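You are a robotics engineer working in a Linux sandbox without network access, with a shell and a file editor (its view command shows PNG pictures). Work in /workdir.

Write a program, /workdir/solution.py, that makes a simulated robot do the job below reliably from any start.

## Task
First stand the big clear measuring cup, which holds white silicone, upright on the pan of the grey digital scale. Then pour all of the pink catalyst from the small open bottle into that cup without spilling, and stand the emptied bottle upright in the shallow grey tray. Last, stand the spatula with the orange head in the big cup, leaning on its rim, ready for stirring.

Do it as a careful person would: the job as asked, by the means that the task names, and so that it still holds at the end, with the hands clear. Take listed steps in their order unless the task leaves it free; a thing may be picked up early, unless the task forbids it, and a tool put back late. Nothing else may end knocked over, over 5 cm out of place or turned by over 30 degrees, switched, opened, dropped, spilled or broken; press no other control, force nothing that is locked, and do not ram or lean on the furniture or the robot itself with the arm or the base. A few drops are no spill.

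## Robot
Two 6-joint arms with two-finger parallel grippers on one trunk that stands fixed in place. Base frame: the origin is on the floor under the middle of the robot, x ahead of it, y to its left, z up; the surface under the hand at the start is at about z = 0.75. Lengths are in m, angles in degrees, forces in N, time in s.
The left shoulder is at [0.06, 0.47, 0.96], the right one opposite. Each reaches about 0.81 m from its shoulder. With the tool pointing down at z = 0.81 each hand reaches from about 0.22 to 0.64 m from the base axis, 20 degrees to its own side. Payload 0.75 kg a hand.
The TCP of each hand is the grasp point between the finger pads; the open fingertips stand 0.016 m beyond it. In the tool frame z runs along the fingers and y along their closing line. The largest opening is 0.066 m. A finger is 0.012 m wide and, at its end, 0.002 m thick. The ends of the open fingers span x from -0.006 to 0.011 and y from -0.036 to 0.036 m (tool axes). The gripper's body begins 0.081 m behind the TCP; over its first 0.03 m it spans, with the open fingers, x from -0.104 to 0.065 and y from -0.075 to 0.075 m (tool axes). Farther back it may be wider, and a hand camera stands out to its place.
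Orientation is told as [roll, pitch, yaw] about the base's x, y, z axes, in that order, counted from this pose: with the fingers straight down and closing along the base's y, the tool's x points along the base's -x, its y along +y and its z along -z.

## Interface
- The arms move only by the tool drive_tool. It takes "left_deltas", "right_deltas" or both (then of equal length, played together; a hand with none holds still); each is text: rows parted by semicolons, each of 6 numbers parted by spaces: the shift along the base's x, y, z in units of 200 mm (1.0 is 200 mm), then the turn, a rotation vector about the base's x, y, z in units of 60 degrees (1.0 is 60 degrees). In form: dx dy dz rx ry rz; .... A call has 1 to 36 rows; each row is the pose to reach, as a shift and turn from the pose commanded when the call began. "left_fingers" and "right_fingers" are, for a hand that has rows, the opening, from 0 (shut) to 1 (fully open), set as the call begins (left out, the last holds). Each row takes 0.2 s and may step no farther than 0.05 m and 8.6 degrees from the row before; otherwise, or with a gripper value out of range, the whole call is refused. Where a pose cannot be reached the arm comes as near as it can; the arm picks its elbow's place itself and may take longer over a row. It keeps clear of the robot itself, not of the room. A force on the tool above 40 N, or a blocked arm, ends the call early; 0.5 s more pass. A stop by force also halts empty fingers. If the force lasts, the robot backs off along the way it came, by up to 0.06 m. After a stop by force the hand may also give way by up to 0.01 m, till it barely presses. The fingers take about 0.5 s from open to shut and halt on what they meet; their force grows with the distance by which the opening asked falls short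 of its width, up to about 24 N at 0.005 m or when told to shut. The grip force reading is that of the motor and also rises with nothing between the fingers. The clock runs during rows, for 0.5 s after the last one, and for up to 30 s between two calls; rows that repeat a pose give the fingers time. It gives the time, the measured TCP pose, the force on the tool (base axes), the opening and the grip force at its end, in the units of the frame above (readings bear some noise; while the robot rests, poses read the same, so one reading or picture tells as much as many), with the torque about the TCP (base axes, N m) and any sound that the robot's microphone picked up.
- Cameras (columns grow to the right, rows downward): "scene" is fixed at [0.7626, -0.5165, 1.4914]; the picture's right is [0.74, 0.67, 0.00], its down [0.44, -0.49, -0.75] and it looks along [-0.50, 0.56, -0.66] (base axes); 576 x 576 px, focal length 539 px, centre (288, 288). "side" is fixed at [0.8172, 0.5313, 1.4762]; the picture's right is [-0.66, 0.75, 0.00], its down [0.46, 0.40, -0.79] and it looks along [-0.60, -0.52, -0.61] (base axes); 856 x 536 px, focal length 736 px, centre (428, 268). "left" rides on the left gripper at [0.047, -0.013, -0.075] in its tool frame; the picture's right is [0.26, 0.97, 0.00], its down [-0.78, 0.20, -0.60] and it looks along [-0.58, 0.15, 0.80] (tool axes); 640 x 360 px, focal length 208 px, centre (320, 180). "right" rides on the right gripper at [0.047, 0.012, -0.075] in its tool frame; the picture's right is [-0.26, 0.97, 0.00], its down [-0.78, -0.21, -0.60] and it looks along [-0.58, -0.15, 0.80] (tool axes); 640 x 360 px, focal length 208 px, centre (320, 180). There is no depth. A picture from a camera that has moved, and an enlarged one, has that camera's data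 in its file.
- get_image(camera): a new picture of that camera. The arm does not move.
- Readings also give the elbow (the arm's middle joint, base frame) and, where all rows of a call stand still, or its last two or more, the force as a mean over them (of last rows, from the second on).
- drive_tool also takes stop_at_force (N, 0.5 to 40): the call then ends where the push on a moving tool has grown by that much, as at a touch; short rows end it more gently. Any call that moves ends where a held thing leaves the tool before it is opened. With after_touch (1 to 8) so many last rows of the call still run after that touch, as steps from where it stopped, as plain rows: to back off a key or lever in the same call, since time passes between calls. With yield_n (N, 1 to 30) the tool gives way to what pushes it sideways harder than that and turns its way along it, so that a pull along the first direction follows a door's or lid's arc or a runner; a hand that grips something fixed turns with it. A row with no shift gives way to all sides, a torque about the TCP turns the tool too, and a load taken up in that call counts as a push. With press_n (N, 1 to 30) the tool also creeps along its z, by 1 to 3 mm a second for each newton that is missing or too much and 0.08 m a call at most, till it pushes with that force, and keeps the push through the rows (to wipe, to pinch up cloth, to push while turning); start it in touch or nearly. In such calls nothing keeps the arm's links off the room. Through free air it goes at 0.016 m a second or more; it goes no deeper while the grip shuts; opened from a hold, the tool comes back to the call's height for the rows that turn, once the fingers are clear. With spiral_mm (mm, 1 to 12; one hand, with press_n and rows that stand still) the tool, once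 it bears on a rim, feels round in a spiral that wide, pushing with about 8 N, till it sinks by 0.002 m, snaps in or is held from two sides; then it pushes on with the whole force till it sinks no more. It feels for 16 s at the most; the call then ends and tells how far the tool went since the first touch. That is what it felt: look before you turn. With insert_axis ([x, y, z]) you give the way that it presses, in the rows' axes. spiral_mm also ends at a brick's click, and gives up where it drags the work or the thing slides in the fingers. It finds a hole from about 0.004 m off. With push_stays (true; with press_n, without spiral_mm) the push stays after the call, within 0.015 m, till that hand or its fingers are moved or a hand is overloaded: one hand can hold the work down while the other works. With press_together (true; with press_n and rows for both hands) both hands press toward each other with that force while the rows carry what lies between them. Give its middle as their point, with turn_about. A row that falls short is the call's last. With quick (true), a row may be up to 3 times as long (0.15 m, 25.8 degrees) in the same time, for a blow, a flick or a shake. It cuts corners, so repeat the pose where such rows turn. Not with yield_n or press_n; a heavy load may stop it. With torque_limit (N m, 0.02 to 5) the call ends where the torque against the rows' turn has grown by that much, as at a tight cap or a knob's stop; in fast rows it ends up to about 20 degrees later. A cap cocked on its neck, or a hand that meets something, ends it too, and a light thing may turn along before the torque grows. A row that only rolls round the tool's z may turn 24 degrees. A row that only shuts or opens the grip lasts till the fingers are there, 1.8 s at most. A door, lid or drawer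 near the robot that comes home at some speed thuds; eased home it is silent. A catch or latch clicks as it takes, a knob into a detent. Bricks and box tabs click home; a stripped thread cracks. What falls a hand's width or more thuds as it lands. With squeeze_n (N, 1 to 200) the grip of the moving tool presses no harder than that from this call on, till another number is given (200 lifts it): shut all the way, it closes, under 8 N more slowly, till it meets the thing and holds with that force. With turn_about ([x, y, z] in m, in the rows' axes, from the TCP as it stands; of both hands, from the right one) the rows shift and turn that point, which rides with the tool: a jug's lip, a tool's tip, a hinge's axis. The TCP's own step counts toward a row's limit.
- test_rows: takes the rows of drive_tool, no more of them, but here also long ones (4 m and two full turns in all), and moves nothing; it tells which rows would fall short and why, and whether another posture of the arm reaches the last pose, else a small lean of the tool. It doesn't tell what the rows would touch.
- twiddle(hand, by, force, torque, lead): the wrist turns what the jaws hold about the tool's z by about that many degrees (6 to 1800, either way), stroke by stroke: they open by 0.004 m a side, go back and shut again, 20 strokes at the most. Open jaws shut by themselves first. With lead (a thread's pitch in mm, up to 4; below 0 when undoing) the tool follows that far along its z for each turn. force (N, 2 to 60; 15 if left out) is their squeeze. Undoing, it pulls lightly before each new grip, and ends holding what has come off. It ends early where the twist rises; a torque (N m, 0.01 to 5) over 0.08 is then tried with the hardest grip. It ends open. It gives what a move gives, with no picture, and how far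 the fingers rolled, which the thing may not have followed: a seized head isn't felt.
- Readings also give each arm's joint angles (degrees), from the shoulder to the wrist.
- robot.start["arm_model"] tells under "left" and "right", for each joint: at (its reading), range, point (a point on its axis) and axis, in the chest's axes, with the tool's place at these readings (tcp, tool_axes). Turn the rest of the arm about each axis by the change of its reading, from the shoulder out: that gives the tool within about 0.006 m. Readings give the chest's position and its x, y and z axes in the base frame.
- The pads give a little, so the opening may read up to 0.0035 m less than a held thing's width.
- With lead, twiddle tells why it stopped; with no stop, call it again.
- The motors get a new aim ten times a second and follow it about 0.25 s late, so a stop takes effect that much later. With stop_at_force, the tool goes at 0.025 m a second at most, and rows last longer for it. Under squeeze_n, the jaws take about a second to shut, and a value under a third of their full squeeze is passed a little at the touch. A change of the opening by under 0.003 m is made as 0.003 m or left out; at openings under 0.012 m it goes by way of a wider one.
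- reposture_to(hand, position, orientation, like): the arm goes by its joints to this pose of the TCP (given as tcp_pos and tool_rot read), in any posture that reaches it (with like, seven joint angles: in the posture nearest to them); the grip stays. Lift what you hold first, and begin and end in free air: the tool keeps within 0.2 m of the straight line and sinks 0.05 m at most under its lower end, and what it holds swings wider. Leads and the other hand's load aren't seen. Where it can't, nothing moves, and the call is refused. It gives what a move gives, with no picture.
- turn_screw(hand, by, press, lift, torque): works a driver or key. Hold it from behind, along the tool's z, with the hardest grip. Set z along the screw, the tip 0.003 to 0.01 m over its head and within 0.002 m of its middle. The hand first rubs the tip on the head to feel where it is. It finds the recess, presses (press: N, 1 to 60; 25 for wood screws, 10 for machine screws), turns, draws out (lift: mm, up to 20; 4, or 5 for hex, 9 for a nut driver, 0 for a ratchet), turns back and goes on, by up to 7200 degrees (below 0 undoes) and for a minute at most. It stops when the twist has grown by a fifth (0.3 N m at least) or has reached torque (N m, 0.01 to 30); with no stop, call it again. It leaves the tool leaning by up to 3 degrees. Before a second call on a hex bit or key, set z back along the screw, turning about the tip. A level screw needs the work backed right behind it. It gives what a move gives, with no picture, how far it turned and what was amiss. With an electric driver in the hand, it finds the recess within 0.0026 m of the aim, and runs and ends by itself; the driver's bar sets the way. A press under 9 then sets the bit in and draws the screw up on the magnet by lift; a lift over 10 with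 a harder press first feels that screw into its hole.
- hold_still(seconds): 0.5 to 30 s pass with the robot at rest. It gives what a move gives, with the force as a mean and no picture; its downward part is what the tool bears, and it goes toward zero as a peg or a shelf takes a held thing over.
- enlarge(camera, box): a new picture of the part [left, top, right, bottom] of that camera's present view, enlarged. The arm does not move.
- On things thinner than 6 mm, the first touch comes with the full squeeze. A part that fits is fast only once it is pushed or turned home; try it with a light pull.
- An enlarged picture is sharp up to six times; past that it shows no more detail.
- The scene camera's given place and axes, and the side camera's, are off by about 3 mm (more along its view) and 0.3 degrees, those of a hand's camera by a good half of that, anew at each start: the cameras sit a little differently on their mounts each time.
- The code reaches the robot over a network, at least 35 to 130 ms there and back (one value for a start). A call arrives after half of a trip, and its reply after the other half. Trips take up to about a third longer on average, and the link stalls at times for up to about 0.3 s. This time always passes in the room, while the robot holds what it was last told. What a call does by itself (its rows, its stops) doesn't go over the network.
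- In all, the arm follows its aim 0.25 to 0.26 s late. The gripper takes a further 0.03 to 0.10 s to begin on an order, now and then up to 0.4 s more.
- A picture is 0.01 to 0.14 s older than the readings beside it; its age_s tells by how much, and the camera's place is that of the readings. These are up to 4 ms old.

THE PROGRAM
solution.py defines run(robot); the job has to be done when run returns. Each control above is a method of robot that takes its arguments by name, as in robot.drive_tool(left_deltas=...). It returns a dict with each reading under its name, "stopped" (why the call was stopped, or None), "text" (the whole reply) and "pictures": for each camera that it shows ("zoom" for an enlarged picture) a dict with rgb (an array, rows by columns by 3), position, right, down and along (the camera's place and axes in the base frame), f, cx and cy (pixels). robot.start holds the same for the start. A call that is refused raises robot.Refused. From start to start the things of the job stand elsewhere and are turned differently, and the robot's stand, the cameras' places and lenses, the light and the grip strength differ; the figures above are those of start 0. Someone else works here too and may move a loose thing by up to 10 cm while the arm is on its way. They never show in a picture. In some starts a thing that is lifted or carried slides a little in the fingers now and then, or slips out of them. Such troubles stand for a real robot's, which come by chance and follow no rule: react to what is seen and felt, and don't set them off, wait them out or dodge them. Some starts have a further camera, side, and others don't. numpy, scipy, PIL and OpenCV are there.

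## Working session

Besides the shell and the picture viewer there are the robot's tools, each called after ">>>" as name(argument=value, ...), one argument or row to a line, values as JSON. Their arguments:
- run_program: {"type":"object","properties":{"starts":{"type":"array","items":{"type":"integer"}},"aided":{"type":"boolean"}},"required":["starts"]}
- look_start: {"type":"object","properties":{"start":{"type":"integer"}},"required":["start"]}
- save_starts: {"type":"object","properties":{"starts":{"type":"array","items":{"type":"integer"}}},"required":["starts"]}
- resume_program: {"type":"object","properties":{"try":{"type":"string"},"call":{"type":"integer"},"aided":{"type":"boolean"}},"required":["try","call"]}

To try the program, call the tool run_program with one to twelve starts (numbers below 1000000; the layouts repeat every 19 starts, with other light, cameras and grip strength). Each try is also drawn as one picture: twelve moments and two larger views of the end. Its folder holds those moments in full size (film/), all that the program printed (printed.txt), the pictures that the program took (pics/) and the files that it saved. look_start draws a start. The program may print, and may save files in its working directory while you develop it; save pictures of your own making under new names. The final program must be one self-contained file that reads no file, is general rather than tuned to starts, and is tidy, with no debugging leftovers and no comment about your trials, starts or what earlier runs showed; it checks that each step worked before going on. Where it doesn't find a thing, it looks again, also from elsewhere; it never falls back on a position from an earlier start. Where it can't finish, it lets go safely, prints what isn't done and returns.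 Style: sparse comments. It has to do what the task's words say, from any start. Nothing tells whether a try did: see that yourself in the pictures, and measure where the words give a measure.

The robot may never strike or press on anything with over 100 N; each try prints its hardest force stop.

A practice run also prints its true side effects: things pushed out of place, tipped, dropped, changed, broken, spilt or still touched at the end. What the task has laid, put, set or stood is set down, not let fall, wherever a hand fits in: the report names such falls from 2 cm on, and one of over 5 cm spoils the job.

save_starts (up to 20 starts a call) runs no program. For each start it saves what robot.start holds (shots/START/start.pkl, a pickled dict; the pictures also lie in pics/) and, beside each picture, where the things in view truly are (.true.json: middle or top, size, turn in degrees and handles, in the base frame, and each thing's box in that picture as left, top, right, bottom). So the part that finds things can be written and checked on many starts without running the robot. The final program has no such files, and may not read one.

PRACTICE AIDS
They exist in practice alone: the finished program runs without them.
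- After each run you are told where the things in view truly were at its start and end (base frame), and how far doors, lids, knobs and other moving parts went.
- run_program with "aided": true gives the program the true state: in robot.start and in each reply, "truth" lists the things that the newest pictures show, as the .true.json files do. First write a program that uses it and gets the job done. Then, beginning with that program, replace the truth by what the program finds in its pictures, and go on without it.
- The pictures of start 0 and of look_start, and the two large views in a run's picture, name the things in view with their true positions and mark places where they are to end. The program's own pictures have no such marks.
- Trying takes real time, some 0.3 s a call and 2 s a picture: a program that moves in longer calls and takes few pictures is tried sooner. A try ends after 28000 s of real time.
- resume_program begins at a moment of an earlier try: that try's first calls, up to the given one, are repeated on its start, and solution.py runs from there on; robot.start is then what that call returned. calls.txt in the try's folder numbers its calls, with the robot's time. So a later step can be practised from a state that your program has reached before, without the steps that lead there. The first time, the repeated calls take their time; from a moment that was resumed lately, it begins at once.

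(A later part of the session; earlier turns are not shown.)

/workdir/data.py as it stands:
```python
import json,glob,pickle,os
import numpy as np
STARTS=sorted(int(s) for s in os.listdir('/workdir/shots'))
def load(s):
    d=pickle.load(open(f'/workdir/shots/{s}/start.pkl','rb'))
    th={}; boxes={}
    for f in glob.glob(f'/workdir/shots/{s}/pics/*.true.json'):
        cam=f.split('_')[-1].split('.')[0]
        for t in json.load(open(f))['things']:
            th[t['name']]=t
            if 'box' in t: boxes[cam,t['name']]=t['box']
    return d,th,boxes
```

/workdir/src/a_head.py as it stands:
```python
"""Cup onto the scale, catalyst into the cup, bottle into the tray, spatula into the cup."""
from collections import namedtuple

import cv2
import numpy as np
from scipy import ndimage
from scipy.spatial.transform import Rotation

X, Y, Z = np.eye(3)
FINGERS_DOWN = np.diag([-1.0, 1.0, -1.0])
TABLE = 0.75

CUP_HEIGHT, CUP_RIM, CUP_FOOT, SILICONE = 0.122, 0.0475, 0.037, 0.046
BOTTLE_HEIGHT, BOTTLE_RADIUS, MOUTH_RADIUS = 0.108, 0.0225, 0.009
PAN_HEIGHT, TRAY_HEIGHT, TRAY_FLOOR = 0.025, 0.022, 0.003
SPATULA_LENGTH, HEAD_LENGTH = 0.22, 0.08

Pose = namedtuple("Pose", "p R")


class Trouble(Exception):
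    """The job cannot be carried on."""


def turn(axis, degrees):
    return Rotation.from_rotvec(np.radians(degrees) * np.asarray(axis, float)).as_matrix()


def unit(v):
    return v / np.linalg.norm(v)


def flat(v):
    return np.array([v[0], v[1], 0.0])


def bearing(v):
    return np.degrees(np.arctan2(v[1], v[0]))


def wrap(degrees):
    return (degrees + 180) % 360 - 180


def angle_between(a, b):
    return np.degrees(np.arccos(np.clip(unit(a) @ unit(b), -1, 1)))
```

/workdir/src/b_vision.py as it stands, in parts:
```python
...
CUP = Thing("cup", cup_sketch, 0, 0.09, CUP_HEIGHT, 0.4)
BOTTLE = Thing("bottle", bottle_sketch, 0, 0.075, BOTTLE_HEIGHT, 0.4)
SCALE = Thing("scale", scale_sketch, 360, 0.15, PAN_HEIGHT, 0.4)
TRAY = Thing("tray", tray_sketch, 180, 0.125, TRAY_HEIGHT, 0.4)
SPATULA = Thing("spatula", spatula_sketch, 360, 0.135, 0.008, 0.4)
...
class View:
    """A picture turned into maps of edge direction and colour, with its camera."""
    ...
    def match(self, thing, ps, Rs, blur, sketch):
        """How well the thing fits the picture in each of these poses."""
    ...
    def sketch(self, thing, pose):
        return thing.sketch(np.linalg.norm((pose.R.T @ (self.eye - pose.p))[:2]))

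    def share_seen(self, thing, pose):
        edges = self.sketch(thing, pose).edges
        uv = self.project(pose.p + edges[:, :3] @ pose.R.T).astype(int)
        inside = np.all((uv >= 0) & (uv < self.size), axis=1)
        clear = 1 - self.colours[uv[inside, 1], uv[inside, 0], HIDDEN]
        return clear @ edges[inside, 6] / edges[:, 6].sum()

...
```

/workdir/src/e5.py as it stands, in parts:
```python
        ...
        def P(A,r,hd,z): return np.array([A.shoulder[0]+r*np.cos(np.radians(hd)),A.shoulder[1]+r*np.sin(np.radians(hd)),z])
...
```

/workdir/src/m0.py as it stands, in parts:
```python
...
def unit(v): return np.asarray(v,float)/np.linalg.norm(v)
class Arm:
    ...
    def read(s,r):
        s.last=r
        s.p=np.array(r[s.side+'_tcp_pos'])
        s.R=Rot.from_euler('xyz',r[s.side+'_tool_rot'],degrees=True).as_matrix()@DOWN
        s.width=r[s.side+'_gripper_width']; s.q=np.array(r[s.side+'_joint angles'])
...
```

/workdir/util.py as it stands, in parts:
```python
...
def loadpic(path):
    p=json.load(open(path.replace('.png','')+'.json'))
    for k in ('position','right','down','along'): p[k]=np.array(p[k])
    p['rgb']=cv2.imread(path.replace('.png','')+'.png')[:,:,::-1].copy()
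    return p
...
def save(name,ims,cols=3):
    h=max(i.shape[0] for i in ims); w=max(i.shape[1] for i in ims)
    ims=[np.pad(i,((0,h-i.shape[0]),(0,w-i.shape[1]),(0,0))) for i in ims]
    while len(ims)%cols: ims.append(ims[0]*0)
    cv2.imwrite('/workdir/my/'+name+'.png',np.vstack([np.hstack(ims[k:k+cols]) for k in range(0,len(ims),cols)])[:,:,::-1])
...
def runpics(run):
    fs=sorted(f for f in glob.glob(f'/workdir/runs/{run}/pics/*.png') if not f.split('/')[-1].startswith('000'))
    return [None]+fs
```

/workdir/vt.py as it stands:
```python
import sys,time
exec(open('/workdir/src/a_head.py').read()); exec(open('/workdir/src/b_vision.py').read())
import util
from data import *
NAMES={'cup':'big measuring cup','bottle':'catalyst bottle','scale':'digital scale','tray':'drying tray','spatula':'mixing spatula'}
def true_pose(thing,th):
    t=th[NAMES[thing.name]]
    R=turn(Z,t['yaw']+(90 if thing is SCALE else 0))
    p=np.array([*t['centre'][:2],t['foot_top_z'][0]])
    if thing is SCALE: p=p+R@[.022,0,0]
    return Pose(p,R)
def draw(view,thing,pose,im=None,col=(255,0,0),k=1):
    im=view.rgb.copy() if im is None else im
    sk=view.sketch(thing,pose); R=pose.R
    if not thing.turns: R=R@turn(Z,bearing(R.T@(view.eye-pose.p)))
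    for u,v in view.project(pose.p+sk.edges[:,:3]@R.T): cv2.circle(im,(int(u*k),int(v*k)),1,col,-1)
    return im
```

```bash
cd /workdir && cat > t_cal.py <<'E'
from vt import *
import pickle
cv2.setNumThreads(1)
np.set_printoptions(precision=1,suppress=True,linewidth=200)
def fk(model,q,chest):
    R=np.eye(3); t=np.zeros(3)
    for a,pt,q0,qq in zip(model['axis'],model['point'],model['at'],q):
        a=np.array(a); pt=np.array(pt)
        if not a.any(): continue
        Q=turn(unit(a),qq-q0)
        t=t+R@(pt-Q@pt); R=R@Q
    return chest+t+R@np.array(model['tcp']), R@np.array(model['tool_axes']).T
def multifit(v,things,pivot):
    rng=np.random.default_rng(0); spread=np.r_[[.008]*3,np.radians([2.5]*3)]
    things=[(t,P,v.sketch(t,P),v.share_seen(t,P)) for t,P in things]
    things=[x for x in things if x[3]>.3 and (x[1].p-v.eye)@v.axes[2]>.05]
    if len(things)<2: return None
    mean,root=np.zeros(6),np.eye(6)
    def sc(S,blur):
        T=Rotation.from_rotvec(S[:,3:]*spread[3:]).as_matrix()
        return sum(v.match(t,pivot+T@(P.p-pivot)+S[:,:3]*spread[:3],T@P.R,blur,sk) for t,P,sk,_ in things)
    for k,blur in enumerate([*np.geomspace(8,1,14),1,1,1,1]):
        S=mean+rng.standard_normal((1500 if k==0 else 400,6))@root.T
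        s=sc(S,blur)-.004*(S**2).sum(1); el=S[np.argsort(-s)[:40]]; mean=el.mean(0)
        root=np.linalg.cholesky(1.2*np.cov(el.T)+.15*root@root.T+1e-7*np.eye(6))
    T=Rotation.from_rotvec(mean[3:]*spread[3:]).as_matrix()
    return -T.T@(mean[:3]*spread[:3]), T.T, sc(mean[None],1)[0]/sum(x[3] for x in things), [x[0].name[:2] for x in things]
out={}
for s in (1,23,32,1018,27):
    run=f'009_start{s}'; F=util.runpics(run); L=pickle.load(open(f'runs/{run}/log.pkl','rb')); d,th,_=load(s)
    for e in L:
        if e[0]=='pic':
            for t in e[6]: th.setdefault(t['name'],t)
    rows=[]
    for e in L:
        if e[0]!='pic' or e[1]!='cal': continue
        _,tag,n,cam,l,r,tr=e; tcp,R,q=l if cam=='left' else r
        v=View(util.loadpic(F[n]))
        res=multifit(v,[(t,true_pose(t,th)) for t in (CUP,BOTTLE,SCALE,TRAY,SPATULA) if NAMES[t.name] in th],tcp)
        if res is None: continue
        rows.append((cam,n,q,tcp,R,*res))
        if s==1: print(cam,n,q,'dp',res[0]*1000,'dR',Rotation.from_matrix(res[1]).as_rotvec(degrees=True),'%.2f'%res[2],res[3],'fk',(fk(d['arm_model'][cam],q,np.array(d['chest position']))[0]-tcp)*1000)
    out[s]=(rows,d['arm_model'],np.array(d['chest position']))
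pickle.dump(out,open('my/cal.pkl','wb'))
E
time python t_cal.py
```

```text
right 13 [ 34.9  -0.4   0.  103.    0.2  78.7   0.1] dp [  8.6 -11.4  13.7] dR [1.9 1.4 2.2] 1.16 ['tr', 'sp'] fk [0.  0.4 0.1]
right 14 [55.  18.5  0.  77.6 -0.1 84.8  0.2] dp [-0.9  1.3 -0.7] dR [-0.6 -1.3  2. ] 0.94 ['cu', 'bo', 'sc', 'tr'] fk [-0.   0.4  0.1]
right 15 [ 55.   18.8   0.   77.2   0.   84.9 -90.1] dp [ 2.7  3.3 -0.8] dR [-0.9 -0.4  1.5] 0.94 ['bo', 'sc', 'tr'] fk [-0.1  0.4 -0.1]
right 16 [50.1 18.9  0.  77.1  0.1 84.9 90. ] dp [ 2.3  2.3 -1. ] dR [-0.6 -0.7  2.2] 1.19 ['bo', 'tr', 'sp'] fk [-0.1 -0.2  0. ]
right 17 [ 45.2  30.    0.   59.4  -0.1  91.4 159.7] dp [-15.4   1.3  15.1] dR [-0.7 -5.9  0.9] 1.27 ['bo', 'tr', 'sp'] fk [ 0.1 -0.1  0.1]
right 18 [  50.1   10.9    0.    90.2   -0.2   81.2 -159.8] dp [ 13.8 -18.1  17. ] dR [4.9 1.7 2.9] 1.12 ['tr', 'sp'] fk [-0.3 -0.1  0.2]
right 19 [54.8 45.2  0.  36.6  0.1 99.  -0.2] dp [9.  1.1 2.8] dR [-0.   3.4  1.8] 0.97 ['cu', 'bo', 'sc', 'tr'] fk [ 0.4 -0.   0.4]
right 20 [57.7 25.   0.  77.5  0.2 55.4 -0.1] dp [-3.2  2.5 -2.2] dR [-0.8 -2.4  1.8] 1.08 ['cu', 'bo', 'sc'] fk [0.1 0.1 0.3]
right 21 [ 55.1  -3.3   0.  115.    0.2  45.4  -0.4] dp [-2.7  1.2  2. ] dR [-0.8 -1.7  2. ] 0.91 ['cu', 'bo', 'sc', 'tr'] fk [ 0.  -0.   0.3]
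right 22 [ 55.  -14.8   0.  136.4   0.4  20.2  -0.5] dp [-1.4 -0.  -0.6] dR [-0.7 -1.9  2.1] 0.95 ['cu', 'bo', 'sc', 'tr'] fk [-0.1  0.3  0.6]
right 23 [ 57.8   8.8   0.  108.8  -0.4  23.3   0.3] dp [-6.8  0.6 -0. ] dR [-1.  -2.2  1.1] 1.16 ['cu', 'bo', 'sc'] fk [0.2 0.  0.4]
right 24 [ 58.    8.9   0.  115.7  -0.9   8.1 -48.9] dp [-1.3  1.8 -4.6] dR [-0.2 -2.1  2. ] 0.97 ['cu', 'sc'] fk [-0.3  0.  -0.2]
right 25 [  55.1    7.     0.   123.9   -1.4  -13.8 -108.8] dp [-4.6  1.5 -0.1] dR [-1.3 -2.4  1.5] 0.99 ['cu', 'bo', 'sc'] fk [0.  0.3 0.5]
right 26 [  57.8   15.3    0.   118.    -0.2  -26.8 -164.8] dp [ 4.6 -0.8  1.1] dR [-0.8 -0.2  1.5] 0.97 ['cu', 'sc', 'tr'] fk [-0.3 -0.1 -0.7]
right 27 [  55.1   28.5    0.    91.8   -0.9  -14.3 -164.5] dp [-5.6  1.2 -4.2] dR [-1.  -2.6  0.9] 1.03 ['cu', 'sc'] fk [-0.3  0.2 -0.3]
right 28 [  54.9    1.1    0.   139.4    0.   -38.4 -165.1] dp [-0.6 -1.7  0.7] dR [-0.8 -1.6  1.5] 0.87 ['cu', 'bo', 'sc', 'tr'] fk [-0.4 -0.   0.2]
right 29 [ 55.    0.6   0.  139.8  -0.1 -38.7 164.5] dp [-3.2  1.   2.5] dR [-1.4 -1.8  1.2] 0.90 ['cu', 'bo', 'sc', 'tr'] fk [-0.  -0.1 -0.4]
right 30 [ 55.1  29.4   0.   93.7  -0.6 -22.  165.4] dp [-2.8  1.  -4.7] dR [-0.8 -2.1  0.8] 1.10 ['cu', 'sc'] fk [-0.4  0.2  0.6]
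right 31 [ 61.7   7.    0.  124.   -1.2 -14.1 101.2] dp [-2.7  1.9 -1.5] dR [-0.6 -2.1  1.1] 1.02 ['cu', 'bo', 'sc', 'tr'] fk [-0.3  0.1 -0.5]
right 32 [ 60.   -0.5   0.  155.4  -0.2 -35.5   0.3] dp [-4.8 -0.9 -0.9] dR [-0.6 -2.2  1.9] 0.84 ['cu', 'bo', 'sc', 'tr'] fk [-0.2 -0.3  0.1]
right 33 [ 59.9  10.    0.  156.1  -0.2 -47.9   0.1] dp [-3.5  0.4 -0.1] dR [-0.4 -2.2  2. ] 0.78 ['cu', 'bo', 'sc', 'tr'] fk [0.3 0.3 0.5]
left 34 [ 34.9  -0.5   0.  103.2  -0.1  78.6   0.2] dp [ 1.3 -2.6  4.5] dR [-2.4  0.8 -0.2] 1.03 ['cu', 'sc', 'tr'] fk [0.  0.4 0.3]
left 35 [49.6 18.5  0.  77.9  0.  84.2 -0.2] dp [-4.  -5.2  5.4] dR [-1.7  0.8  0.2] 0.94 ['cu', 'bo', 'sc', 'tr'] fk [0.3 0.4 0.7]
left 36 [ 49.9  17.3   0.   81.7  -0.1  78.5 -89.7] dp [-1.5 -1.4  1.9] dR [-2.5  0.7 -0. ] 1.13 ['bo', 'sc', 'tr', 'sp'] fk [0.5 0.  0.5]
left 37 [ 25.4  -1.9   0.  105.8  -0.1  73.  -89.9] dp [-0.1  0.3  4.2] dR [-2.  -0.2 -0.1] 1.02 ['cu', 'bo', 'sc', 'tr', 'sp'] fk [-0.2 -0.2  0.5]
left 38 [ 49.8  38.5   0.   48.8  -0.1  88.6 -90. ] dp [-1.5  1.7  5.8] dR [-2.3  0.4 -0.4] 1.12 ['bo', 'sc', 'tr', 'sp'] fk [-0.  0.  0.]
left 39 [45.2 32.2  0.  58.8  0.2 91.5 89.6] dp [-3.9 -8.1  0.4] dR [-1.3  0.   0. ] 1.22 ['cu', 'sc'] fk [-0.2  0.2  0.1]
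left 40 [49.8 12.   0.  94.2  0.2 46.4 -0.2] dp [-3.   1.1  3.5] dR [-2.3  0.3  0.1] 1.22 ['bo', 'sc', 'tr', 'sp'] fk [-0.   0.5 -0.3]
left 41 [  49.9   -0.5    0.   139.3    0.1  -38.4 -165.1] dp [17.3  6.1  7.1] dR [-1.2  3.   0.8] 0.94 ['bo', 'sc', 'tr', 'sp'] fk [0.  0.1 0.4]
real	1m47.984s
user	0m50.718s
sys	0m0.382s
```

```bash
cd /workdir && cat > t_cal2.py <<'E'
from vt import *
import pickle
from scipy.optimize import least_squares
np.set_printoptions(precision=1,suppress=True,linewidth=200)
exec(open('t_cal.py').read().split('def multifit')[0].split("linewidth=200)")[1])
out=pickle.load(open('my/cal.pkl','rb'))
for s,(rows,am,chest) in out.items():
  for cam in ('right','left'):
    rr=[r for r in rows if r[0]==cam and len(r[8])>=3]
    def res(x):
        o=[]
        for _,n,q,tcp,R,dp,dR,sc,names in rr:
            p0,R0=fk(am[cam],q,chest); p1,R1=fk(am[cam],q+np.r_[x[:2],0,x[2:6]],chest)
            o.append(np.r_[(p1-p0+R@x[6:9]/1000-dp)*1000/3,Rotation.from_matrix(R1@R0.T@dR.T).as_rotvec(degrees=True)/.5])
        return np.r_[np.ravel(o),x[:6]/4,x[6:]/2]
    f=least_squares(res,np.zeros(9),loss='soft_l1')
    r=f.fun[:-9].reshape(-1,6)
    print(s,cam,len(rr),'off',f.x,'| raw |dp| med/90',np.percentile([np.linalg.norm(x[5])*1000 for x in rr],[50,90]),'mean dp',np.median([x[5] for x in rr],0)*1000,'|dR|',np.median([np.linalg.norm(Rotation.from_matrix(x[6]).as_rotvec(degrees=True)) for x in rr]).round(1),'| res',np.percentile(np.linalg.norm(r[:,:3],axis=1)*3,[50,90]),np.percentile(np.linalg.norm(r[:,3:],axis=1)*.5,[50,90]))
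E
python t_cal2.py; cat my/global2.txt
```

```text
1 right 16 off [ 0.3  0.1  0.1 -1.  -0.5 -1.6  0.7  1.1 -1.1] | raw |dp| med/90 [4.3 8.2] mean dp [-2.7  1.2 -0.1] |dR| 2.7 | res [3.1 8.4] [0.6 3.1]
1 left 7 off [-0.5 -0.5 -0.2  1.9 -0.4 -0.8  1.6 -1.8  0.4] | raw |dp| med/90 [ 5.4 12.9] mean dp [-1.5  0.3  4.5] |dR| 2.3 | res [2.9 6.3] [0.5 1.8]
23 right 17 off [-0.4 -0.5  0.9  3.3 -2.9  3.   0.9  0.3 -0.8] | raw |dp| med/90 [ 8.9 13.4] mean dp [ 3.4 -2.2  6. ] |dR| 6.6 | res [3.1 9.8] [0.5 1.5]
23 left 7 off [ 0.3 -0.2  0.3 -1.1 -0.2 -2.4  0.4 -1.  -0.6] | raw |dp| med/90 [4. 8.] mean dp [0.1 0.6 1. ] |dR| 3.3 | res [3.5 8.1] [0.6 0.8]
32 right 14 off [-1.2 -1.6  1.4  5.2 -2.3 -3.3  0.6  0.1 -0.1] | raw |dp| med/90 [11.2 21.8] mean dp [-0.4 -1.7  8. ] |dR| 5.3 | res [2.9 5.6] [0.5 0.9]
32 left 7 off [-0.4  0.5 -0.9  0.1  0.7 -0.3  2.1 -0.7 -0.9] | raw |dp| med/90 [ 6.  10.6] mean dp [2.9 2.8 2. ] |dR| 0.6 | res [4.6 7.2] [0.7 1.6]
1018 right 15 off [-0.4  0.8 -0.8 -0.   1.2 -5.8  0.8 -0.3 -2.1] | raw |dp| med/90 [ 6.9 12.5] mean dp [ 3.3 -2.6 -3.6] |dR| 5.7 | res [ 3.8 10.3] [0.6 2.4]
1018 left 7 off [-1.2  0.5 -0.8  2.3  1.5  1.9 -0.6  0.1  0.1] | raw |dp| med/90 [ 4.4 10.8] mean dp [ 1.9  3.4 -0.3] |dR| 4.3 | res [3.4 5. ] [0.5 1.3]
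27 right 16 off [-0.7  0.2  0.1  1.3  0.8 -0.8 -1.2  1.1  0.1] | raw |dp| med/90 [ 8.2 13.1] mean dp [ 2.5 -4.  -2.6] |dR| 1.6 | res [4.  7.2] [0.8 1.3]
27 left 6 off [-2.2  0.2 -0.4  3.8  2.3 -0.1  1.1  1.  -0.1] | raw |dp| med/90 [11.6 20.5] mean dp [ 1.5 11.3  0.2] |dR| 5.2 | res [3.9 5.3] [0.4 0.9]
```

```bash
cd /workdir && sleep 100; cat my/global2.txt; python - <<'E'
from data import *
np.set_printoptions(precision=2,suppress=True,linewidth=200)
P=np.array([np.r_[load(s)[0]['pictures']['scene']['position'],load(s)[0]['pictures']['scene']['f'],load(s)[0]['pictures']['side']['position']] for s in STARTS])
print(np.percentile(P,[0,10,50,90,100],axis=0))
allth={}
for s in STARTS:
    for n,t in load(s)[1].items(): allth.setdefault(n,[]).append((s%19,t))
for n,l in allth.items():
    c=np.array([t['centre'] for _,t in l]); print(n,len(l),l[0][1].get('size'),c.min(0),c.max(0))
E
```

```text
[[  0.24  -1.13   1.4  452.8   -0.34  -0.97   1.41]
 [  0.41  -0.71   1.46 497.1    0.39  -0.66   1.46]
 [  0.74  -0.37   1.58 570.6    0.8    0.35   1.65]
 [  0.9    0.72   1.72 735.5    0.91   0.76   1.93]
 [  0.94   0.81   1.93 791.3    1.02   0.98   2.3 ]]
big measuring cup 59 [0.098, 0.098, 0.122] [0.28 0.24 0.81] [0.52 0.44 0.81]Traceback (most recent call last):
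  File "<stdin>", line 9, in <module>
KeyError: 'centre'
```

```bash
cd /workdir && sleep 60; cat my/global2.txt; ps aux | grep t_global | head -3; python - <<'E'
from data import *
np.set_printoptions(precision=2,suppress=True,linewidth=200)
allth={}
for s in STARTS:
    for n,t in load(s)[1].items(): allth.setdefault(n,[]).append((s%19,t))
for n,l in allth.items():
    if 'centre' not in l[0][1]: print(n,l[0][1]); continue
    c=np.array([t['centre'] for _,t in l]); print(n,len(l),l[0][1].get('size'),c.min(0),c.max(0))
E
```

```text
cup good [0.414 0.62  0.727 0.802 0.969] bad [0.299 0.468 0.58 ] err mean [ 0.126 -0.07 ] |e| [ 3.923  9.033 18.223] t 0.47869293164398713
     13 side 0.41 0.36 yaw -44 seen 0.61 [ 0.279 -0.138]
bottle good [0.    0.626 0.74  0.842 1.151] bad [0.428 0.648 0.782] err mean [-0.866 -0.281] |e| [ 3.742  9.047 24.535] t 0.26119027905544995
     14 side 0.73 0.71 yaw 126 seen 1.0 [ 0.553 -0.133]
     27 scene 0.74 0.67 yaw 124 seen 1.0 [0.376 0.679]
     1001 scene 0.67 0.62 yaw 103 seen 1.0 [ 0.463 -0.387]
     1004 scene 0.67 0.64 yaw -147 seen 1.0 [ 0.586 -0.06 ]
     1014 scene 0.6 0.56 yaw 125 seen 1.0 [ 0.501 -0.16 ]
     1017 scene 0 0.78 yaw 0 seen 1.0 [ 0.4   -0.036]
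scale good [0.944 1.042 1.135 1.192 1.328] bad [0.616 0.759 0.781] err mean [-0.859  0.645] |e| [ 3.806  9.328 12.998] t 3.3570805911360115
     3 side 1.1 0.45 yaw 90 seen 0.93 [0.678 0.11 ]
     22 side 1.01 0.63 yaw 89 seen 1.0 [0.303 0.063]
     1009 scene 1.1 0.68 yaw 90 seen 0.86 [0.347 0.154]
tray good [0.    0.    0.605 0.675 0.856] bad [0.49  0.685 0.831] err mean [ 6.958 -4.277] |e| [10.498 22.629 24.732] t 1.9808337506601366
     2 scene 0 0.78 yaw 0 seen 1.0 [ 0.35  -0.016]
     3 side 0.46 0.49 yaw -1 seen 0.69 [0.696 0.075]
     6 side 0.65 0.6 yaw 177 seen 0.88 [0.617 0.603]
     11 side 0 0.62 yaw 0 seen 0.95 [ 0.32  -0.109]
     17 side 0.71 0.7 yaw 1 seen 0.93 [0.562 0.626]
     18 side 0.49 0.56 yaw -179 seen 0.89 [0.641 0.61 ]
     20 scene 0 0.65 yaw 0 seen 0.96 [ 0.309 -0.108]
     23 scene 0 0.62 yaw 0 seen 1.0 [ 0.326 -0.048]
     23 side 0.65 0.58 yaw -1 seen 0.95 [0.615 0.647]
     24 side 0.55 0.61 yaw 175 seen 0.87 [0.674 0.599]
     26 scene 0.59 0.57 yaw -179 seen 1.0 [0.568 0.603]
     29 side 0 0.83 yaw 0 seen 1.0 [ 0.387 -0.183]
     31 side 0 0.75 yaw 0 seen 1.0 [ 0.402 -0.113]
     33 side 0 0.67 yaw 0 seen 0.91 [ 0.345 -0.095]
     34 scene 0 0.71 yaw 0 seen 1.0 [ 0.299 -0.139]
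     34 side 0.63 0.61 yaw -179 seen 0.89 [0.618 0.55 ]
     35 side 0.59 0.6 yaw 0 seen 0.91 [0.645 0.613]
     37 scene 0.71 0.67 yaw -179 seen 0.93 [0.611 0.625]
     1001 scene 0.71 0.65 yaw -1 seen 0.94 [0.613 0.625]
     1002 scene 0 0.68 yaw 0 seen 0.91 [ 0.348 -0.096]
     1005 side 0.69 0.62 yaw 0 seen 1.0 [0.593 0.621]
     1009 scene 0.66 0.63 yaw -1 seen 0.8 [0.567 0.648]
     1010 side 0.53 0.56 yaw 0 seen 0.88 [0.52  0.544]
     1013 side 0.55 0.49 yaw -176 seen 0.86 [0.616 0.588]
     1014 scene 0 0.65 yaw 0 seen 1.0 [ 0.34  -0.136]
     1014 side 0.6 0.56 yaw 180 seen 1.0 [ 0.733 -0.131]
     1015 scene 0.67 0.63 yaw -3 seen 0.94 [0.566 0.587]
     1016 scene 0 0.61 yaw 0 seen 1.0 [ 0.384 -0.044]
spatula good [1.169 1.654 1.819 1.869 1.938] bad [0.906 0.997 1.19 ] err mean [-0.858 -0.203] |e| [ 4.018  8.286 23.374] t 1.3261030690144684
agent     2327  0.0  0.0   4320  2672 ?        S    22:07   0:00 grep t_global
big measuring cup 59 [0.098, 0.098, 0.122] [0.28 0.24 0.81] [0.52 0.44 0.81]
scale pan {'name': 'scale pan', 'top': [0.392, 0.1, 0.775], 'size': [0.124, 0.12], 'yaw': -88.0}
catalyst bottle 59 [0.045, 0.045, 0.108] [ 0.41 -0.2   0.8 ] [0.59 0.09 0.8 ]
drying tray 59 [0.18, 0.11, 0.022] [ 0.29 -0.16  0.76] [ 0.41 -0.    0.76]
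mixing spatula 59 [0.22, 0.034, 0.008] [ 0.28 -0.36  0.75] [ 0.53 -0.19  0.75]
scale tare key 57 None [0.25 0.   0.77] [0.4  0.1  0.77]
scale power key 59 None [0.25 0.1  0.77] [0.4  0.2  0.77]
digital scale 58 [0.145, 0.185, 0.025] [0.32 0.05 0.76] [0.47 0.15 0.76]
silicone can cap 26 [0.04, 0.04, 0.018] [ 0.56 -0.29  0.92] [ 0.66 -0.19  0.92]
hot glue stick 7 [0.062, 0.011, 0.011] [ 0.27 -0.6   0.76] [ 0.27 -0.56  0.76]
used stick with cured rubber on it 7 [0.15, 0.019, 0.003] [ 0.4  -0.6   0.75] [ 0.4  -0.55  0.75]
```

```bash
cd /workdir && cat > t_zoom.py <<'E'
from vt import *
import pickle
cv2.setNumThreads(1)
def zooms(name):
    for s in (1,23,32,1018,27):
        run=f'009_start{s}'; F=util.runpics(run); L=pickle.load(open(f'runs/{run}/log.pkl','rb')); d,th,_=load(s)
        for e in L:
            if e[0]=='pic' and e[1]=='zoom '+NAMES[name]: yield s,e[3],util.loadpic(F[e[2]]),th
if __name__=='__main__':
    ims=[]
    for s,cam,p,th in zooms(sys.argv[1]):
        im=p['rgb']; k=380/im.shape[0]; im=cv2.resize(im,None,fx=k,fy=k,interpolation=cv2.INTER_AREA); ims.append(im[:380,:380])
    util.save('z',ims,4)
E
python t_zoom.py tray
```

```text
(no output)
```

View /workdir/my/z.png

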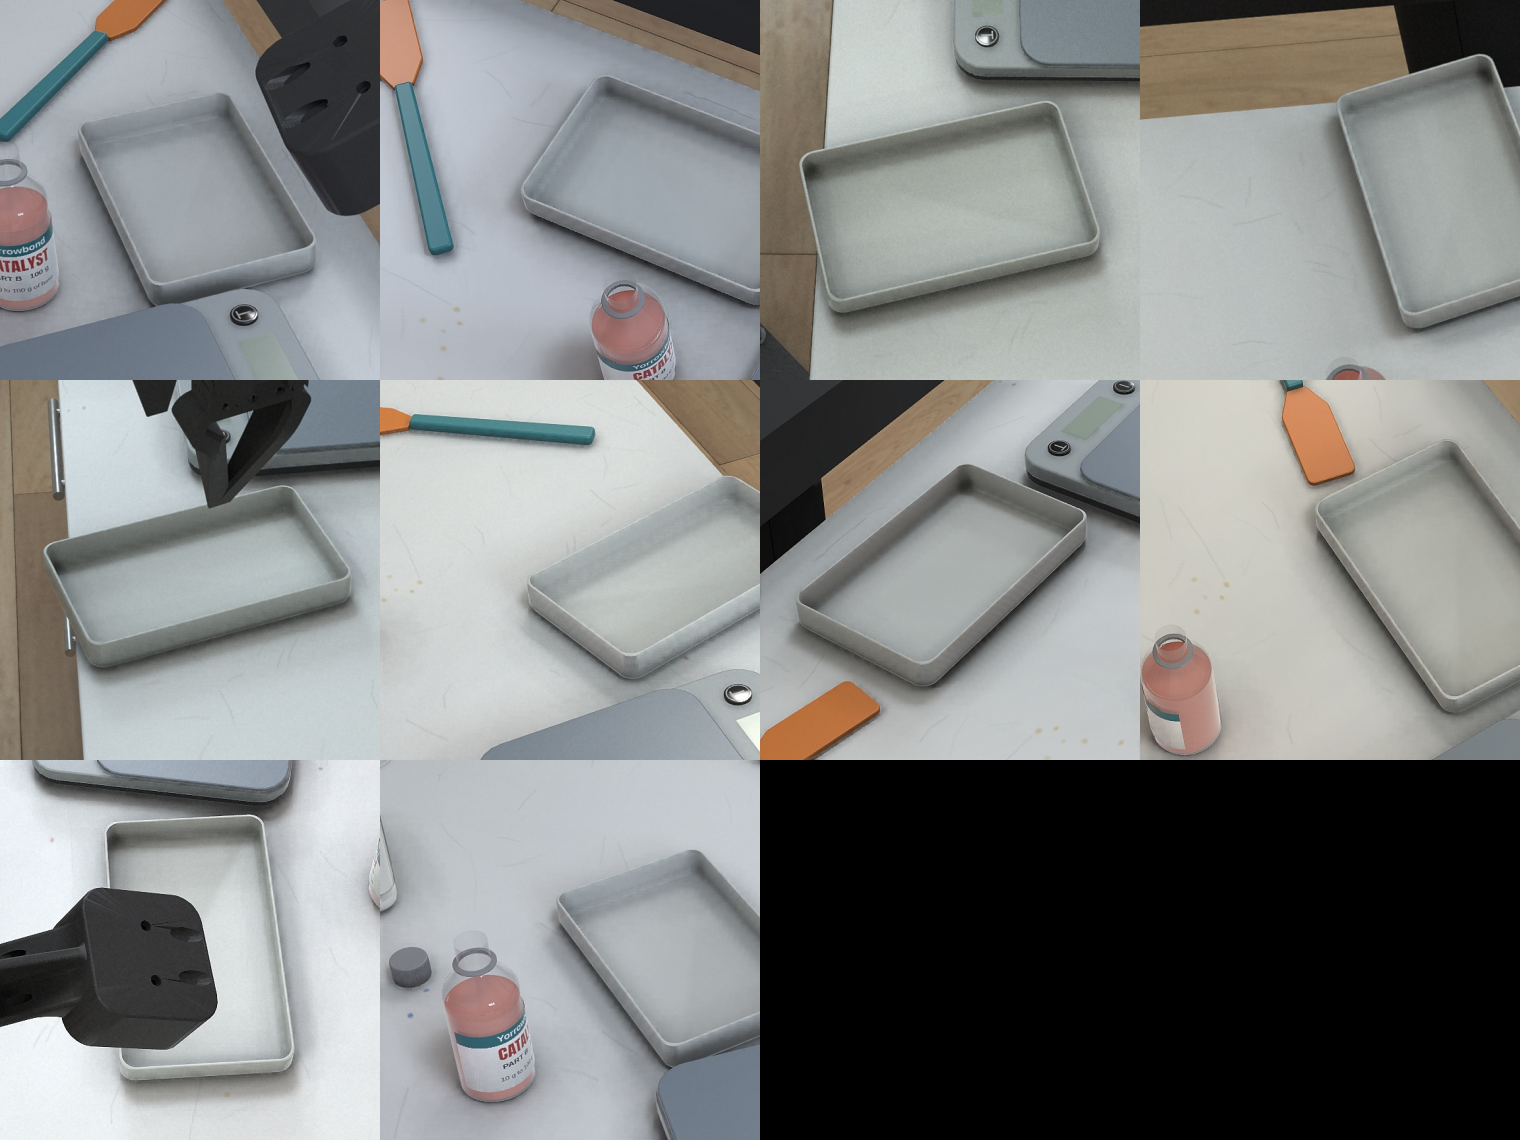

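```bash
cd /workdir && cat src/e4.py && grep PIC runs/008_start0/printed.txt | cut -c1-40 | tr '\n' ';' && python - <<'E'
import util,pickle,cv2
F=util.runpics('008_start0'); L=pickle.load(open('runs/008_start0/log.pkl','rb'))
ims=[]
for e in L:
    if e[0]=='pic' and e[3]=='right':
        im=util.loadpic(F[e[2]])['rgb'].copy(); cv2.putText(im,e[1]+' %s'%e[5][0].round(2),(5,20),0,.6,(255,0,0),2); ims.append(cv2.resize(im,None,fx=.75,fy=.75))
print(len(ims)); util.save('z',ims[-12:],3)
E
```

```text
def run(robot):
    E=Exp(robot); L,R=E.L,E.R
    print(list(robot.start), list(robot.start['pictures']))
    try:
        E.cam('scene'); E.cam('side')
        R.cp=np.array([.46,-.197,.942]); R.cR=R.frame(R.cp,28,0)
        cup=np.array([.397,.099,.897]); h=unit([*(cup-R.shoulder)[:2],0]); l=np.cross(UP,h)
        a=np.array([-np.cos(np.radians(28)),0,-np.sin(np.radians(28))])
        bias=np.array([.006,-.011,0])
        def stance(mouth,pitch,roll):
            p=mouth
            for k in range(4): p=mouth-R.frame(p,pitch,roll)@a*.05
            return p
        def mouth(roll):
            return cup+bias-h*.008-l*.012+UP*(.012+np.interp(-roll,[0,45,80,100],[.12,.07,.04,.03]))
        R.go(stance(mouth(0)-l*.05,15,0),15,0,tag='over'); E.snap('pour 0','right'); E.snap('pour','scene',cup+UP*.03,.16)
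        prev=0
        for roll in (-40,-55,-70,-80,-90,-100,-115,-130,-150,-170):
            n=int(abs(roll-prev)/(4 if roll>-50 else 1.5))
            rs=np.linspace(prev,roll,n+1)[1:]
            m=lambda r:mouth(r)-l*.05*np.clip(1+r/40,0,1)
            R.follow([(stance(m(r),15,r),R.frame(stance(m(r),15,r),15,r)) for r in rs],tag=f'roll {roll}'); prev=roll
            E.snap(f'pour {roll}','right'); E.snap('pour','side',cup,.13); E.snap('pour','scene',cup,.13)
        robot.hold_still(seconds=5)
        E.snap(f'pour end','right'); E.snap('pour','side',cup,.13); E.snap('pour','scene',cup,.13)
        rs=np.linspace(prev,0,36)[1:]
        R.follow([(stance(m(r),15,r),R.frame(stance(m(r),15,r),15,r)) for r in rs],tag=f'back')
        E.snap(f'pour back','right'); E.snap('pour','side',cup,.13); E.snap('pour','scene',cup,.13)
    finally: E.done()
PIC 3 pour 0 right [('big measuring cup';PIC 4 pour scene [('big measuring cup', ;PIC 5 pour -40 right [('big measuring cu;PIC 6 pour side [('big measuring cup', [;PIC 7 pour scene [('big measuring cup', ;PIC 8 pour -55 right [('big measuring cu;PIC 9 pour side [('big measuring cup', [;PIC 10 pour scene [('big measuring cup',;PIC 11 pour -70 right [('big measuring c;PIC 12 pour side [('big measuring cup', ;PIC 13 pour scene [('big measuring cup',;PIC 14 pour -80 right [('big measuring c;PIC 15 pour side [('big measuring cup', ;PIC 16 pour scene [('big measuring cup',;PIC 17 pour -90 right [('big measuring c;PIC 18 pour side [('big measuring cup', ;PIC 19 pour scene [('big measuring cup',;PIC 20 pour -100 right [('big measuring ;PIC 21 pour side [('big measuring cup', ;PIC 22 pour scene [('big measuring cup',;PIC 23 pour -115 right [('big measuring ;PIC 24 pour side [('big measuring cup', ;PIC 25 pour scene [('big measuring cup',;PIC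 26 pour -130 right [('big measuring ;PIC 27 pour side [('big measuring cup', ;PIC 28 pour scene [('big measuring cup',;PIC 29 pour -150 right [('big measuring ;PIC 30 pour side [('big measuring cup', ;PIC 31 pour scene [('big measuring cup',;PIC 32 pour -170 right [('big measuring ;PIC 33 pour side [('big measuring cup', ;PIC 34 pour scene [('big measuring cup',;PIC 35 pour end right [('big measuring c;PIC 36 pour side [('big measuring cup', ;PIC 37 pour scene [('big measuring cup',;PIC 38 pour back right [('big measuring ;PIC 39 pour side [('big measuring cup', ;PIC 40 pour scene [('big measuring cup',;13
```

View /workdir/my/z.png

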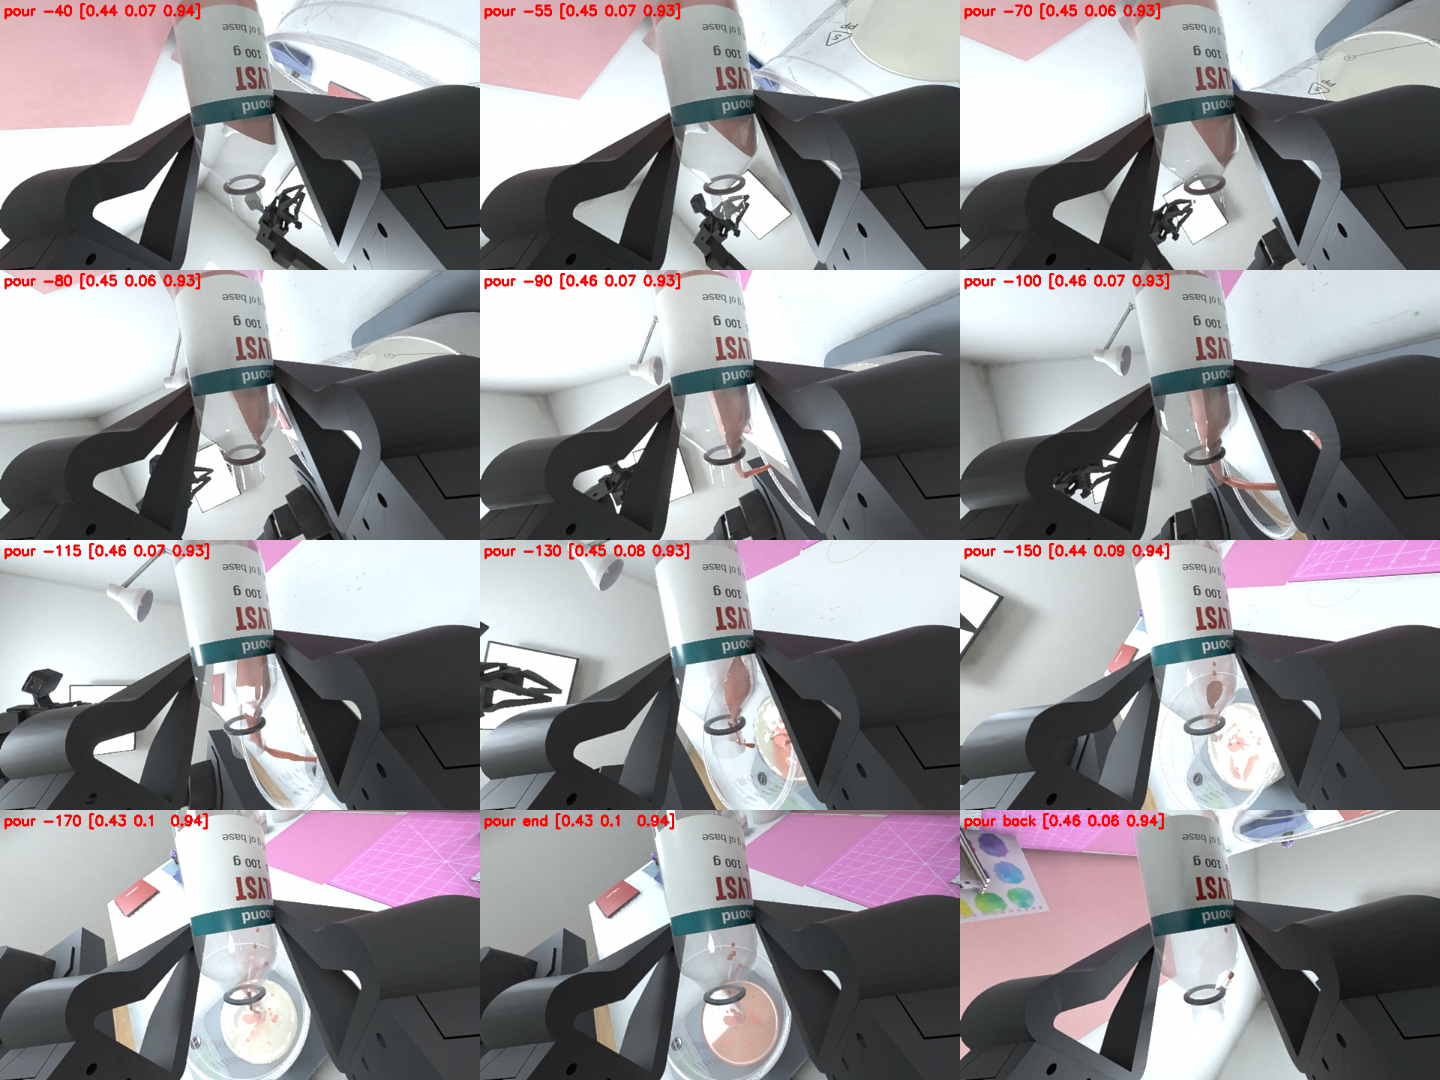

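```bash
cd /workdir && python - <<'E'
from vt import *
import pickle
np.set_printoptions(precision=3,suppress=True,linewidth=200)
for s in (1,23,32,1018,27):
    L=pickle.load(open(f'runs/009_start{s}/log.pkl','rb')); th={}
    for e in L:
        if e[0]=='pic':
            for t in e[6]: th.setdefault(t['name'],t)
    sc=np.array(th['digital scale']['centre'])
    print(s,[(n[:14],(np.array(t['centre'])-sc*[1,1,0]).round(3).tolist(),t['size'],t.get('yaw')) for n,t in th.items() if 'centre' in t and t.get('size') and n not in NAMES.values() and ('can' in n or s==1 or 'small' in n or 'cap' in n)])
print()
S=np.array([.06,-.47,0]); SL=np.array([.06,.47,0])
for s in range(19):
    d,th,_=load(s)
    if 'digital scale' not in th: d,th,_=load(s+19)
    can=np.array(th['digital scale']['centre'])+[.245,-.368,0]; can[2]=0
    sp=true_pose(SPATULA,th); tr=true_pose(TRAY,th); b=true_pose(BOTTLE,th); c=true_pose(CUP,th); sc=true_pose(SCALE,th)
    g=flat(sp.p+sp.R[:,0]*(.11-.17))
    loc=lambda q:(sp.R.T@(flat(q)-g))[:2]
    h=unit(flat(b.p)-S); lb=lambda q:np.array([(flat(q)-flat(b.p))@h,(flat(q)-flat(b.p))@np.cross(Z,h)])
    ht=unit(flat(tr.p)-S)
    print(s,'spat r %.2f roll %4.0f'%(np.linalg.norm(g-S),wrap(bearing(g-S)-bearing(sp.R[:,0]))),'can',loc(can),'tray',loc(tr.p),'| bottle r %.2f'%np.linalg.norm(flat(b.p)-S),'can',lb(can),'tray',lb(tr.p),'pan',lb(sc.p),'| tray r %.2f'%np.linalg.norm(flat(tr.p)-S),'pan',np.array([(sc.p-tr.p)@ht,(sc.p-tr.p)@np.cross(Z,ht)]),'| cup r %.2f pan rL %.2f rR %.2f'%(np.linalg.norm(flat(c.p)-SL),np.linalg.norm(flat(sc.p)-SL),np.linalg.norm(flat(sc.p)-S)))
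E
```

```text
1 [('hot glue stick', [-0.09, -0.675, 0.755], [0.1, 0.011, 0.011], -15.0), ('silicone can c', [0.24, -0.336, 0.92], [0.04, 0.04, 0.018], -82.0), ('used stick wit', [0.03, -0.7, 0.751], [0.15, 0.019, 0.003], -78.0), ('small measurin', [0.21, -0.525, 0.788], [0.061, 0.061, 0.076], -70.0), ('can of silicon', [0.245, -0.368, 0.843], [0.123, 0.071, 0.186], -82.0), ('catalyst bottl', [0.21, -0.24, 0.757], [0.025, 0.025, 0.015], -90.0), ('wooden mixing ', [0.314, -0.535, 0.827], [0.15, 0.018, 0.002], -164.0)]
23 [('silicone can c', [0.24, -0.336, 0.92], [0.04, 0.04, 0.018], -82.0), ('can of silicon', [0.245, -0.368, 0.843], [0.123, 0.071, 0.186], -82.0), ('small measurin', [0.21, -0.525, 0.788], [0.061, 0.061, 0.076], -70.0), ('catalyst bottl', [0.21, -0.24, 0.757], [0.025, 0.025, 0.015], -90.0)]
32 [('silicone can c', [0.24, -0.336, 0.92], [0.04, 0.04, 0.018], -82.0), ('can of silicon', [0.245, -0.368, 0.843], [0.123, 0.071, 0.186], -82.0), ('small measurin', [0.21, -0.525, 0.788], [0.061, 0.061, 0.076], -70.0), ('catalyst bottl', [0.21, -0.24, 0.757], [0.025, 0.025, 0.015], -90.0)]
1018 [('silicone can c', [0.24, -0.336, 0.92], [0.04, 0.04, 0.018], -82.0), ('small measurin', [0.21, -0.525, 0.788], [0.061, 0.061, 0.076], -70.0), ('can of silicon', [0.245, -0.368, 0.843], [0.123, 0.071, 0.186], -82.0), ('catalyst bottl', [0.21, -0.24, 0.757], [0.025, 0.025, 0.015], -90.0)]
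27 [('silicone can c', [0.24, -0.336, 0.92], [0.04, 0.04, 0.018], -82.0), ('can of silicon', [0.245, -0.368, 0.843], [0.123, 0.071, 0.186], -82.0), ('small measurin', [0.21, -0.525, 0.788], [0.061, 0.061, 0.076], -70.0), ('catalyst bottl', [0.21, -0.24, 0.757], [0.025, 0.025, 0.015], -90.0)]

0 spat r 0.41 roll -147 can [-0.188 -0.027] tray [ 0.153 -0.186] | bottle r 0.48 can [ 0.088 -0.146] tray [-0.074  0.192] pan [0.111 0.284] | tray r 0.45 pan [0.207 0.004] | cup r 0.35 pan rL 0.50 rR 0.66
1 spat r 0.38 roll  175 can [-0.161  0.205] tray [-0.057 -0.156] | bottle r 0.56 can [-0.046 -0.299] tray [-0.108  0.071] pan [0.095 0.107] | tray r 0.45 pan [0.207 0.004] | cup r 0.40 pan rL 0.50 rR 0.66
2 spat r 0.38 roll   48 can [0.255 0.053] tray [-0.064  0.22 ] | bottle r 0.66 can [-0.085 -0.2  ] tray [-0.146  0.155] pan [0.007 0.221] | tray r 0.54 pan [0.166 0.018] | cup r 0.30 pan rL 0.46 rR 0.70
3 spat r 0.28 roll  -51 can [ 0.172 -0.173] tray [0.233 0.15 ] | bottle r 0.59 can [-0.136 -0.261] tray [-0.181  0.065] pan [-0.023  0.155] | tray r 0.42 pan [0.17  0.064] | cup r 0.27 pan rL 0.51 rR 0.59
4 spat r 0.54 roll -174 can [-0.112  0.008] tray [ 0.151 -0.284] | bottle r 0.59 can [ 0.026 -0.215] tray [-0.097  0.157] pan [0.105 0.208] | tray r 0.52 pan [ 0.208 -0.013] | cup r 0.41 pan rL 0.50 rR 0.73
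5 spat r 0.54 roll -165 can [-0.159  0.04 ] tray [ 0.164 -0.169] | bottle r 0.62 can [ 0.042 -0.166] tray [-0.178  0.15 ] pan [0.042 0.264] | tray r 0.47 pan [0.245 0.038] | cup r 0.49 pan rL 0.57 rR 0.72
6 spat r 0.34 roll   37 can [0.303 0.068] tray [-0.075  0.212] | bottle r 0.58 can [-0.018 -0.305] tray [-0.123  0.085] pan [0.099 0.109] | tray r 0.46 pan [ 0.223 -0.017] | cup r 0.44 pan rL 0.53 rR 0.69
7 spat r 0.43 roll  138 can [-0.097  0.128] tray [-0.122 -0.193] | bottle r 0.55 can [ 0.01  -0.183] tray [-0.113  0.115] pan [0.06  0.245] | tray r 0.45 pan [0.201 0.081] | cup r 0.39 pan rL 0.50 rR 0.66
8 spat r 0.25 roll   96 can [0.22  0.296] tray [-0.047  0.231] | bottle r 0.63 can [-0.1   -0.234] tray [-0.145  0.036] pan [-0.04   0.191] | tray r 0.48 pan [0.117 0.147] | cup r 0.48 pan rL 0.54 rR 0.62
9 spat r 0.46 roll -149 can [-0.194  0.072] tray [ 0.023 -0.159] | bottle r 0.72 can [-0.174 -0.278] tray [-0.178  0.039] pan [-0.025  0.126] | tray r 0.54 pan [0.159 0.076] | cup r 0.27 pan rL 0.46 rR 0.70
10 spat r 0.47 roll -169 can [-0.116 -0.034] tray [ 0.108 -0.173] | bottle r 0.56 can [-0.042 -0.288] tray [-0.119 -0.035] pan [0.09  0.122] | tray r 0.44 pan [0.197 0.172] | cup r 0.33 pan rL 0.50 rR 0.66
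11 spat r 0.25 roll  -52 can [ 0.17  -0.302] tray [0.275 0.045] | bottle r 0.58 can [-0.03  -0.209] tray [-0.15   0.133] pan [0.041 0.215] | tray r 0.45 pan [0.207 0.023] | cup r 0.50 pan rL 0.50 rR 0.66
12 spat r 0.55 roll  150 can [-0.076  0.126] tray [-0.016 -0.246] | bottle r 0.64 can [-0.014 -0.287] tray [-0.145  0.067] pan [0.066 0.136] | tray r 0.50 pan [0.218 0.04 ] | cup r 0.36 pan rL 0.57 rR 0.72
13 spat r 0.33 roll   66 can [0.239 0.217] tray [-0.147  0.165] | bottle r 0.59 can [ 0.023 -0.182] tray [-0.152  0.166] pan [0.051 0.247] | tray r 0.47 pan [0.219 0.003] | cup r 0.46 pan rL 0.53 rR 0.69
14 spat r 0.47 roll -114 can [-0.033 -0.165] tray [ 0.328 -0.022] | bottle r 0.61 can [-0.009 -0.222] tray [-0.154  0.138] pan [0.048 0.204] | tray r 0.47 pan [0.212 0.004] | cup r 0.38 pan rL 0.53 rR 0.69
15 spat r 0.40 roll   16 can [ 0.239 -0.045] tray [-0.114  0.161] | bottle r 0.52 can [ 0.056 -0.247] tray [-0.151  0.107] pan [0.102 0.181] | tray r 0.38 pan [0.264 0.001] | cup r 0.40 pan rL 0.57 rR 0.65
16 spat r 0.33 roll  115 can [0.101 0.334] tray [-0.156  0.045] | bottle r 0.67 can [-0.08  -0.236] tray [-0.232  0.119] pan [-0.013  0.189] | tray r 0.46 pan [0.23  0.011] | cup r 0.30 pan rL 0.53 rR 0.69
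17 spat r 0.38 roll    9 can [ 0.217 -0.088] tray [0.016 0.232] | bottle r 0.55 can [ 0.015 -0.182] tray [-0.096  0.179] pan [0.066 0.245] | tray r 0.48 pan [0.175 0.002] | cup r 0.27 pan rL 0.50 rR 0.66
18 spat r 0.40 roll -153 can [-0.243 -0.026] tray [ 0.105 -0.185] | bottle r 0.68 can [-0.104 -0.264] tray [-0.245  0.092] pan [-0.017  0.158] | tray r 0.45 pan [0.236 0.018] | cup r 0.42 pan rL 0.53 rR 0.69
```

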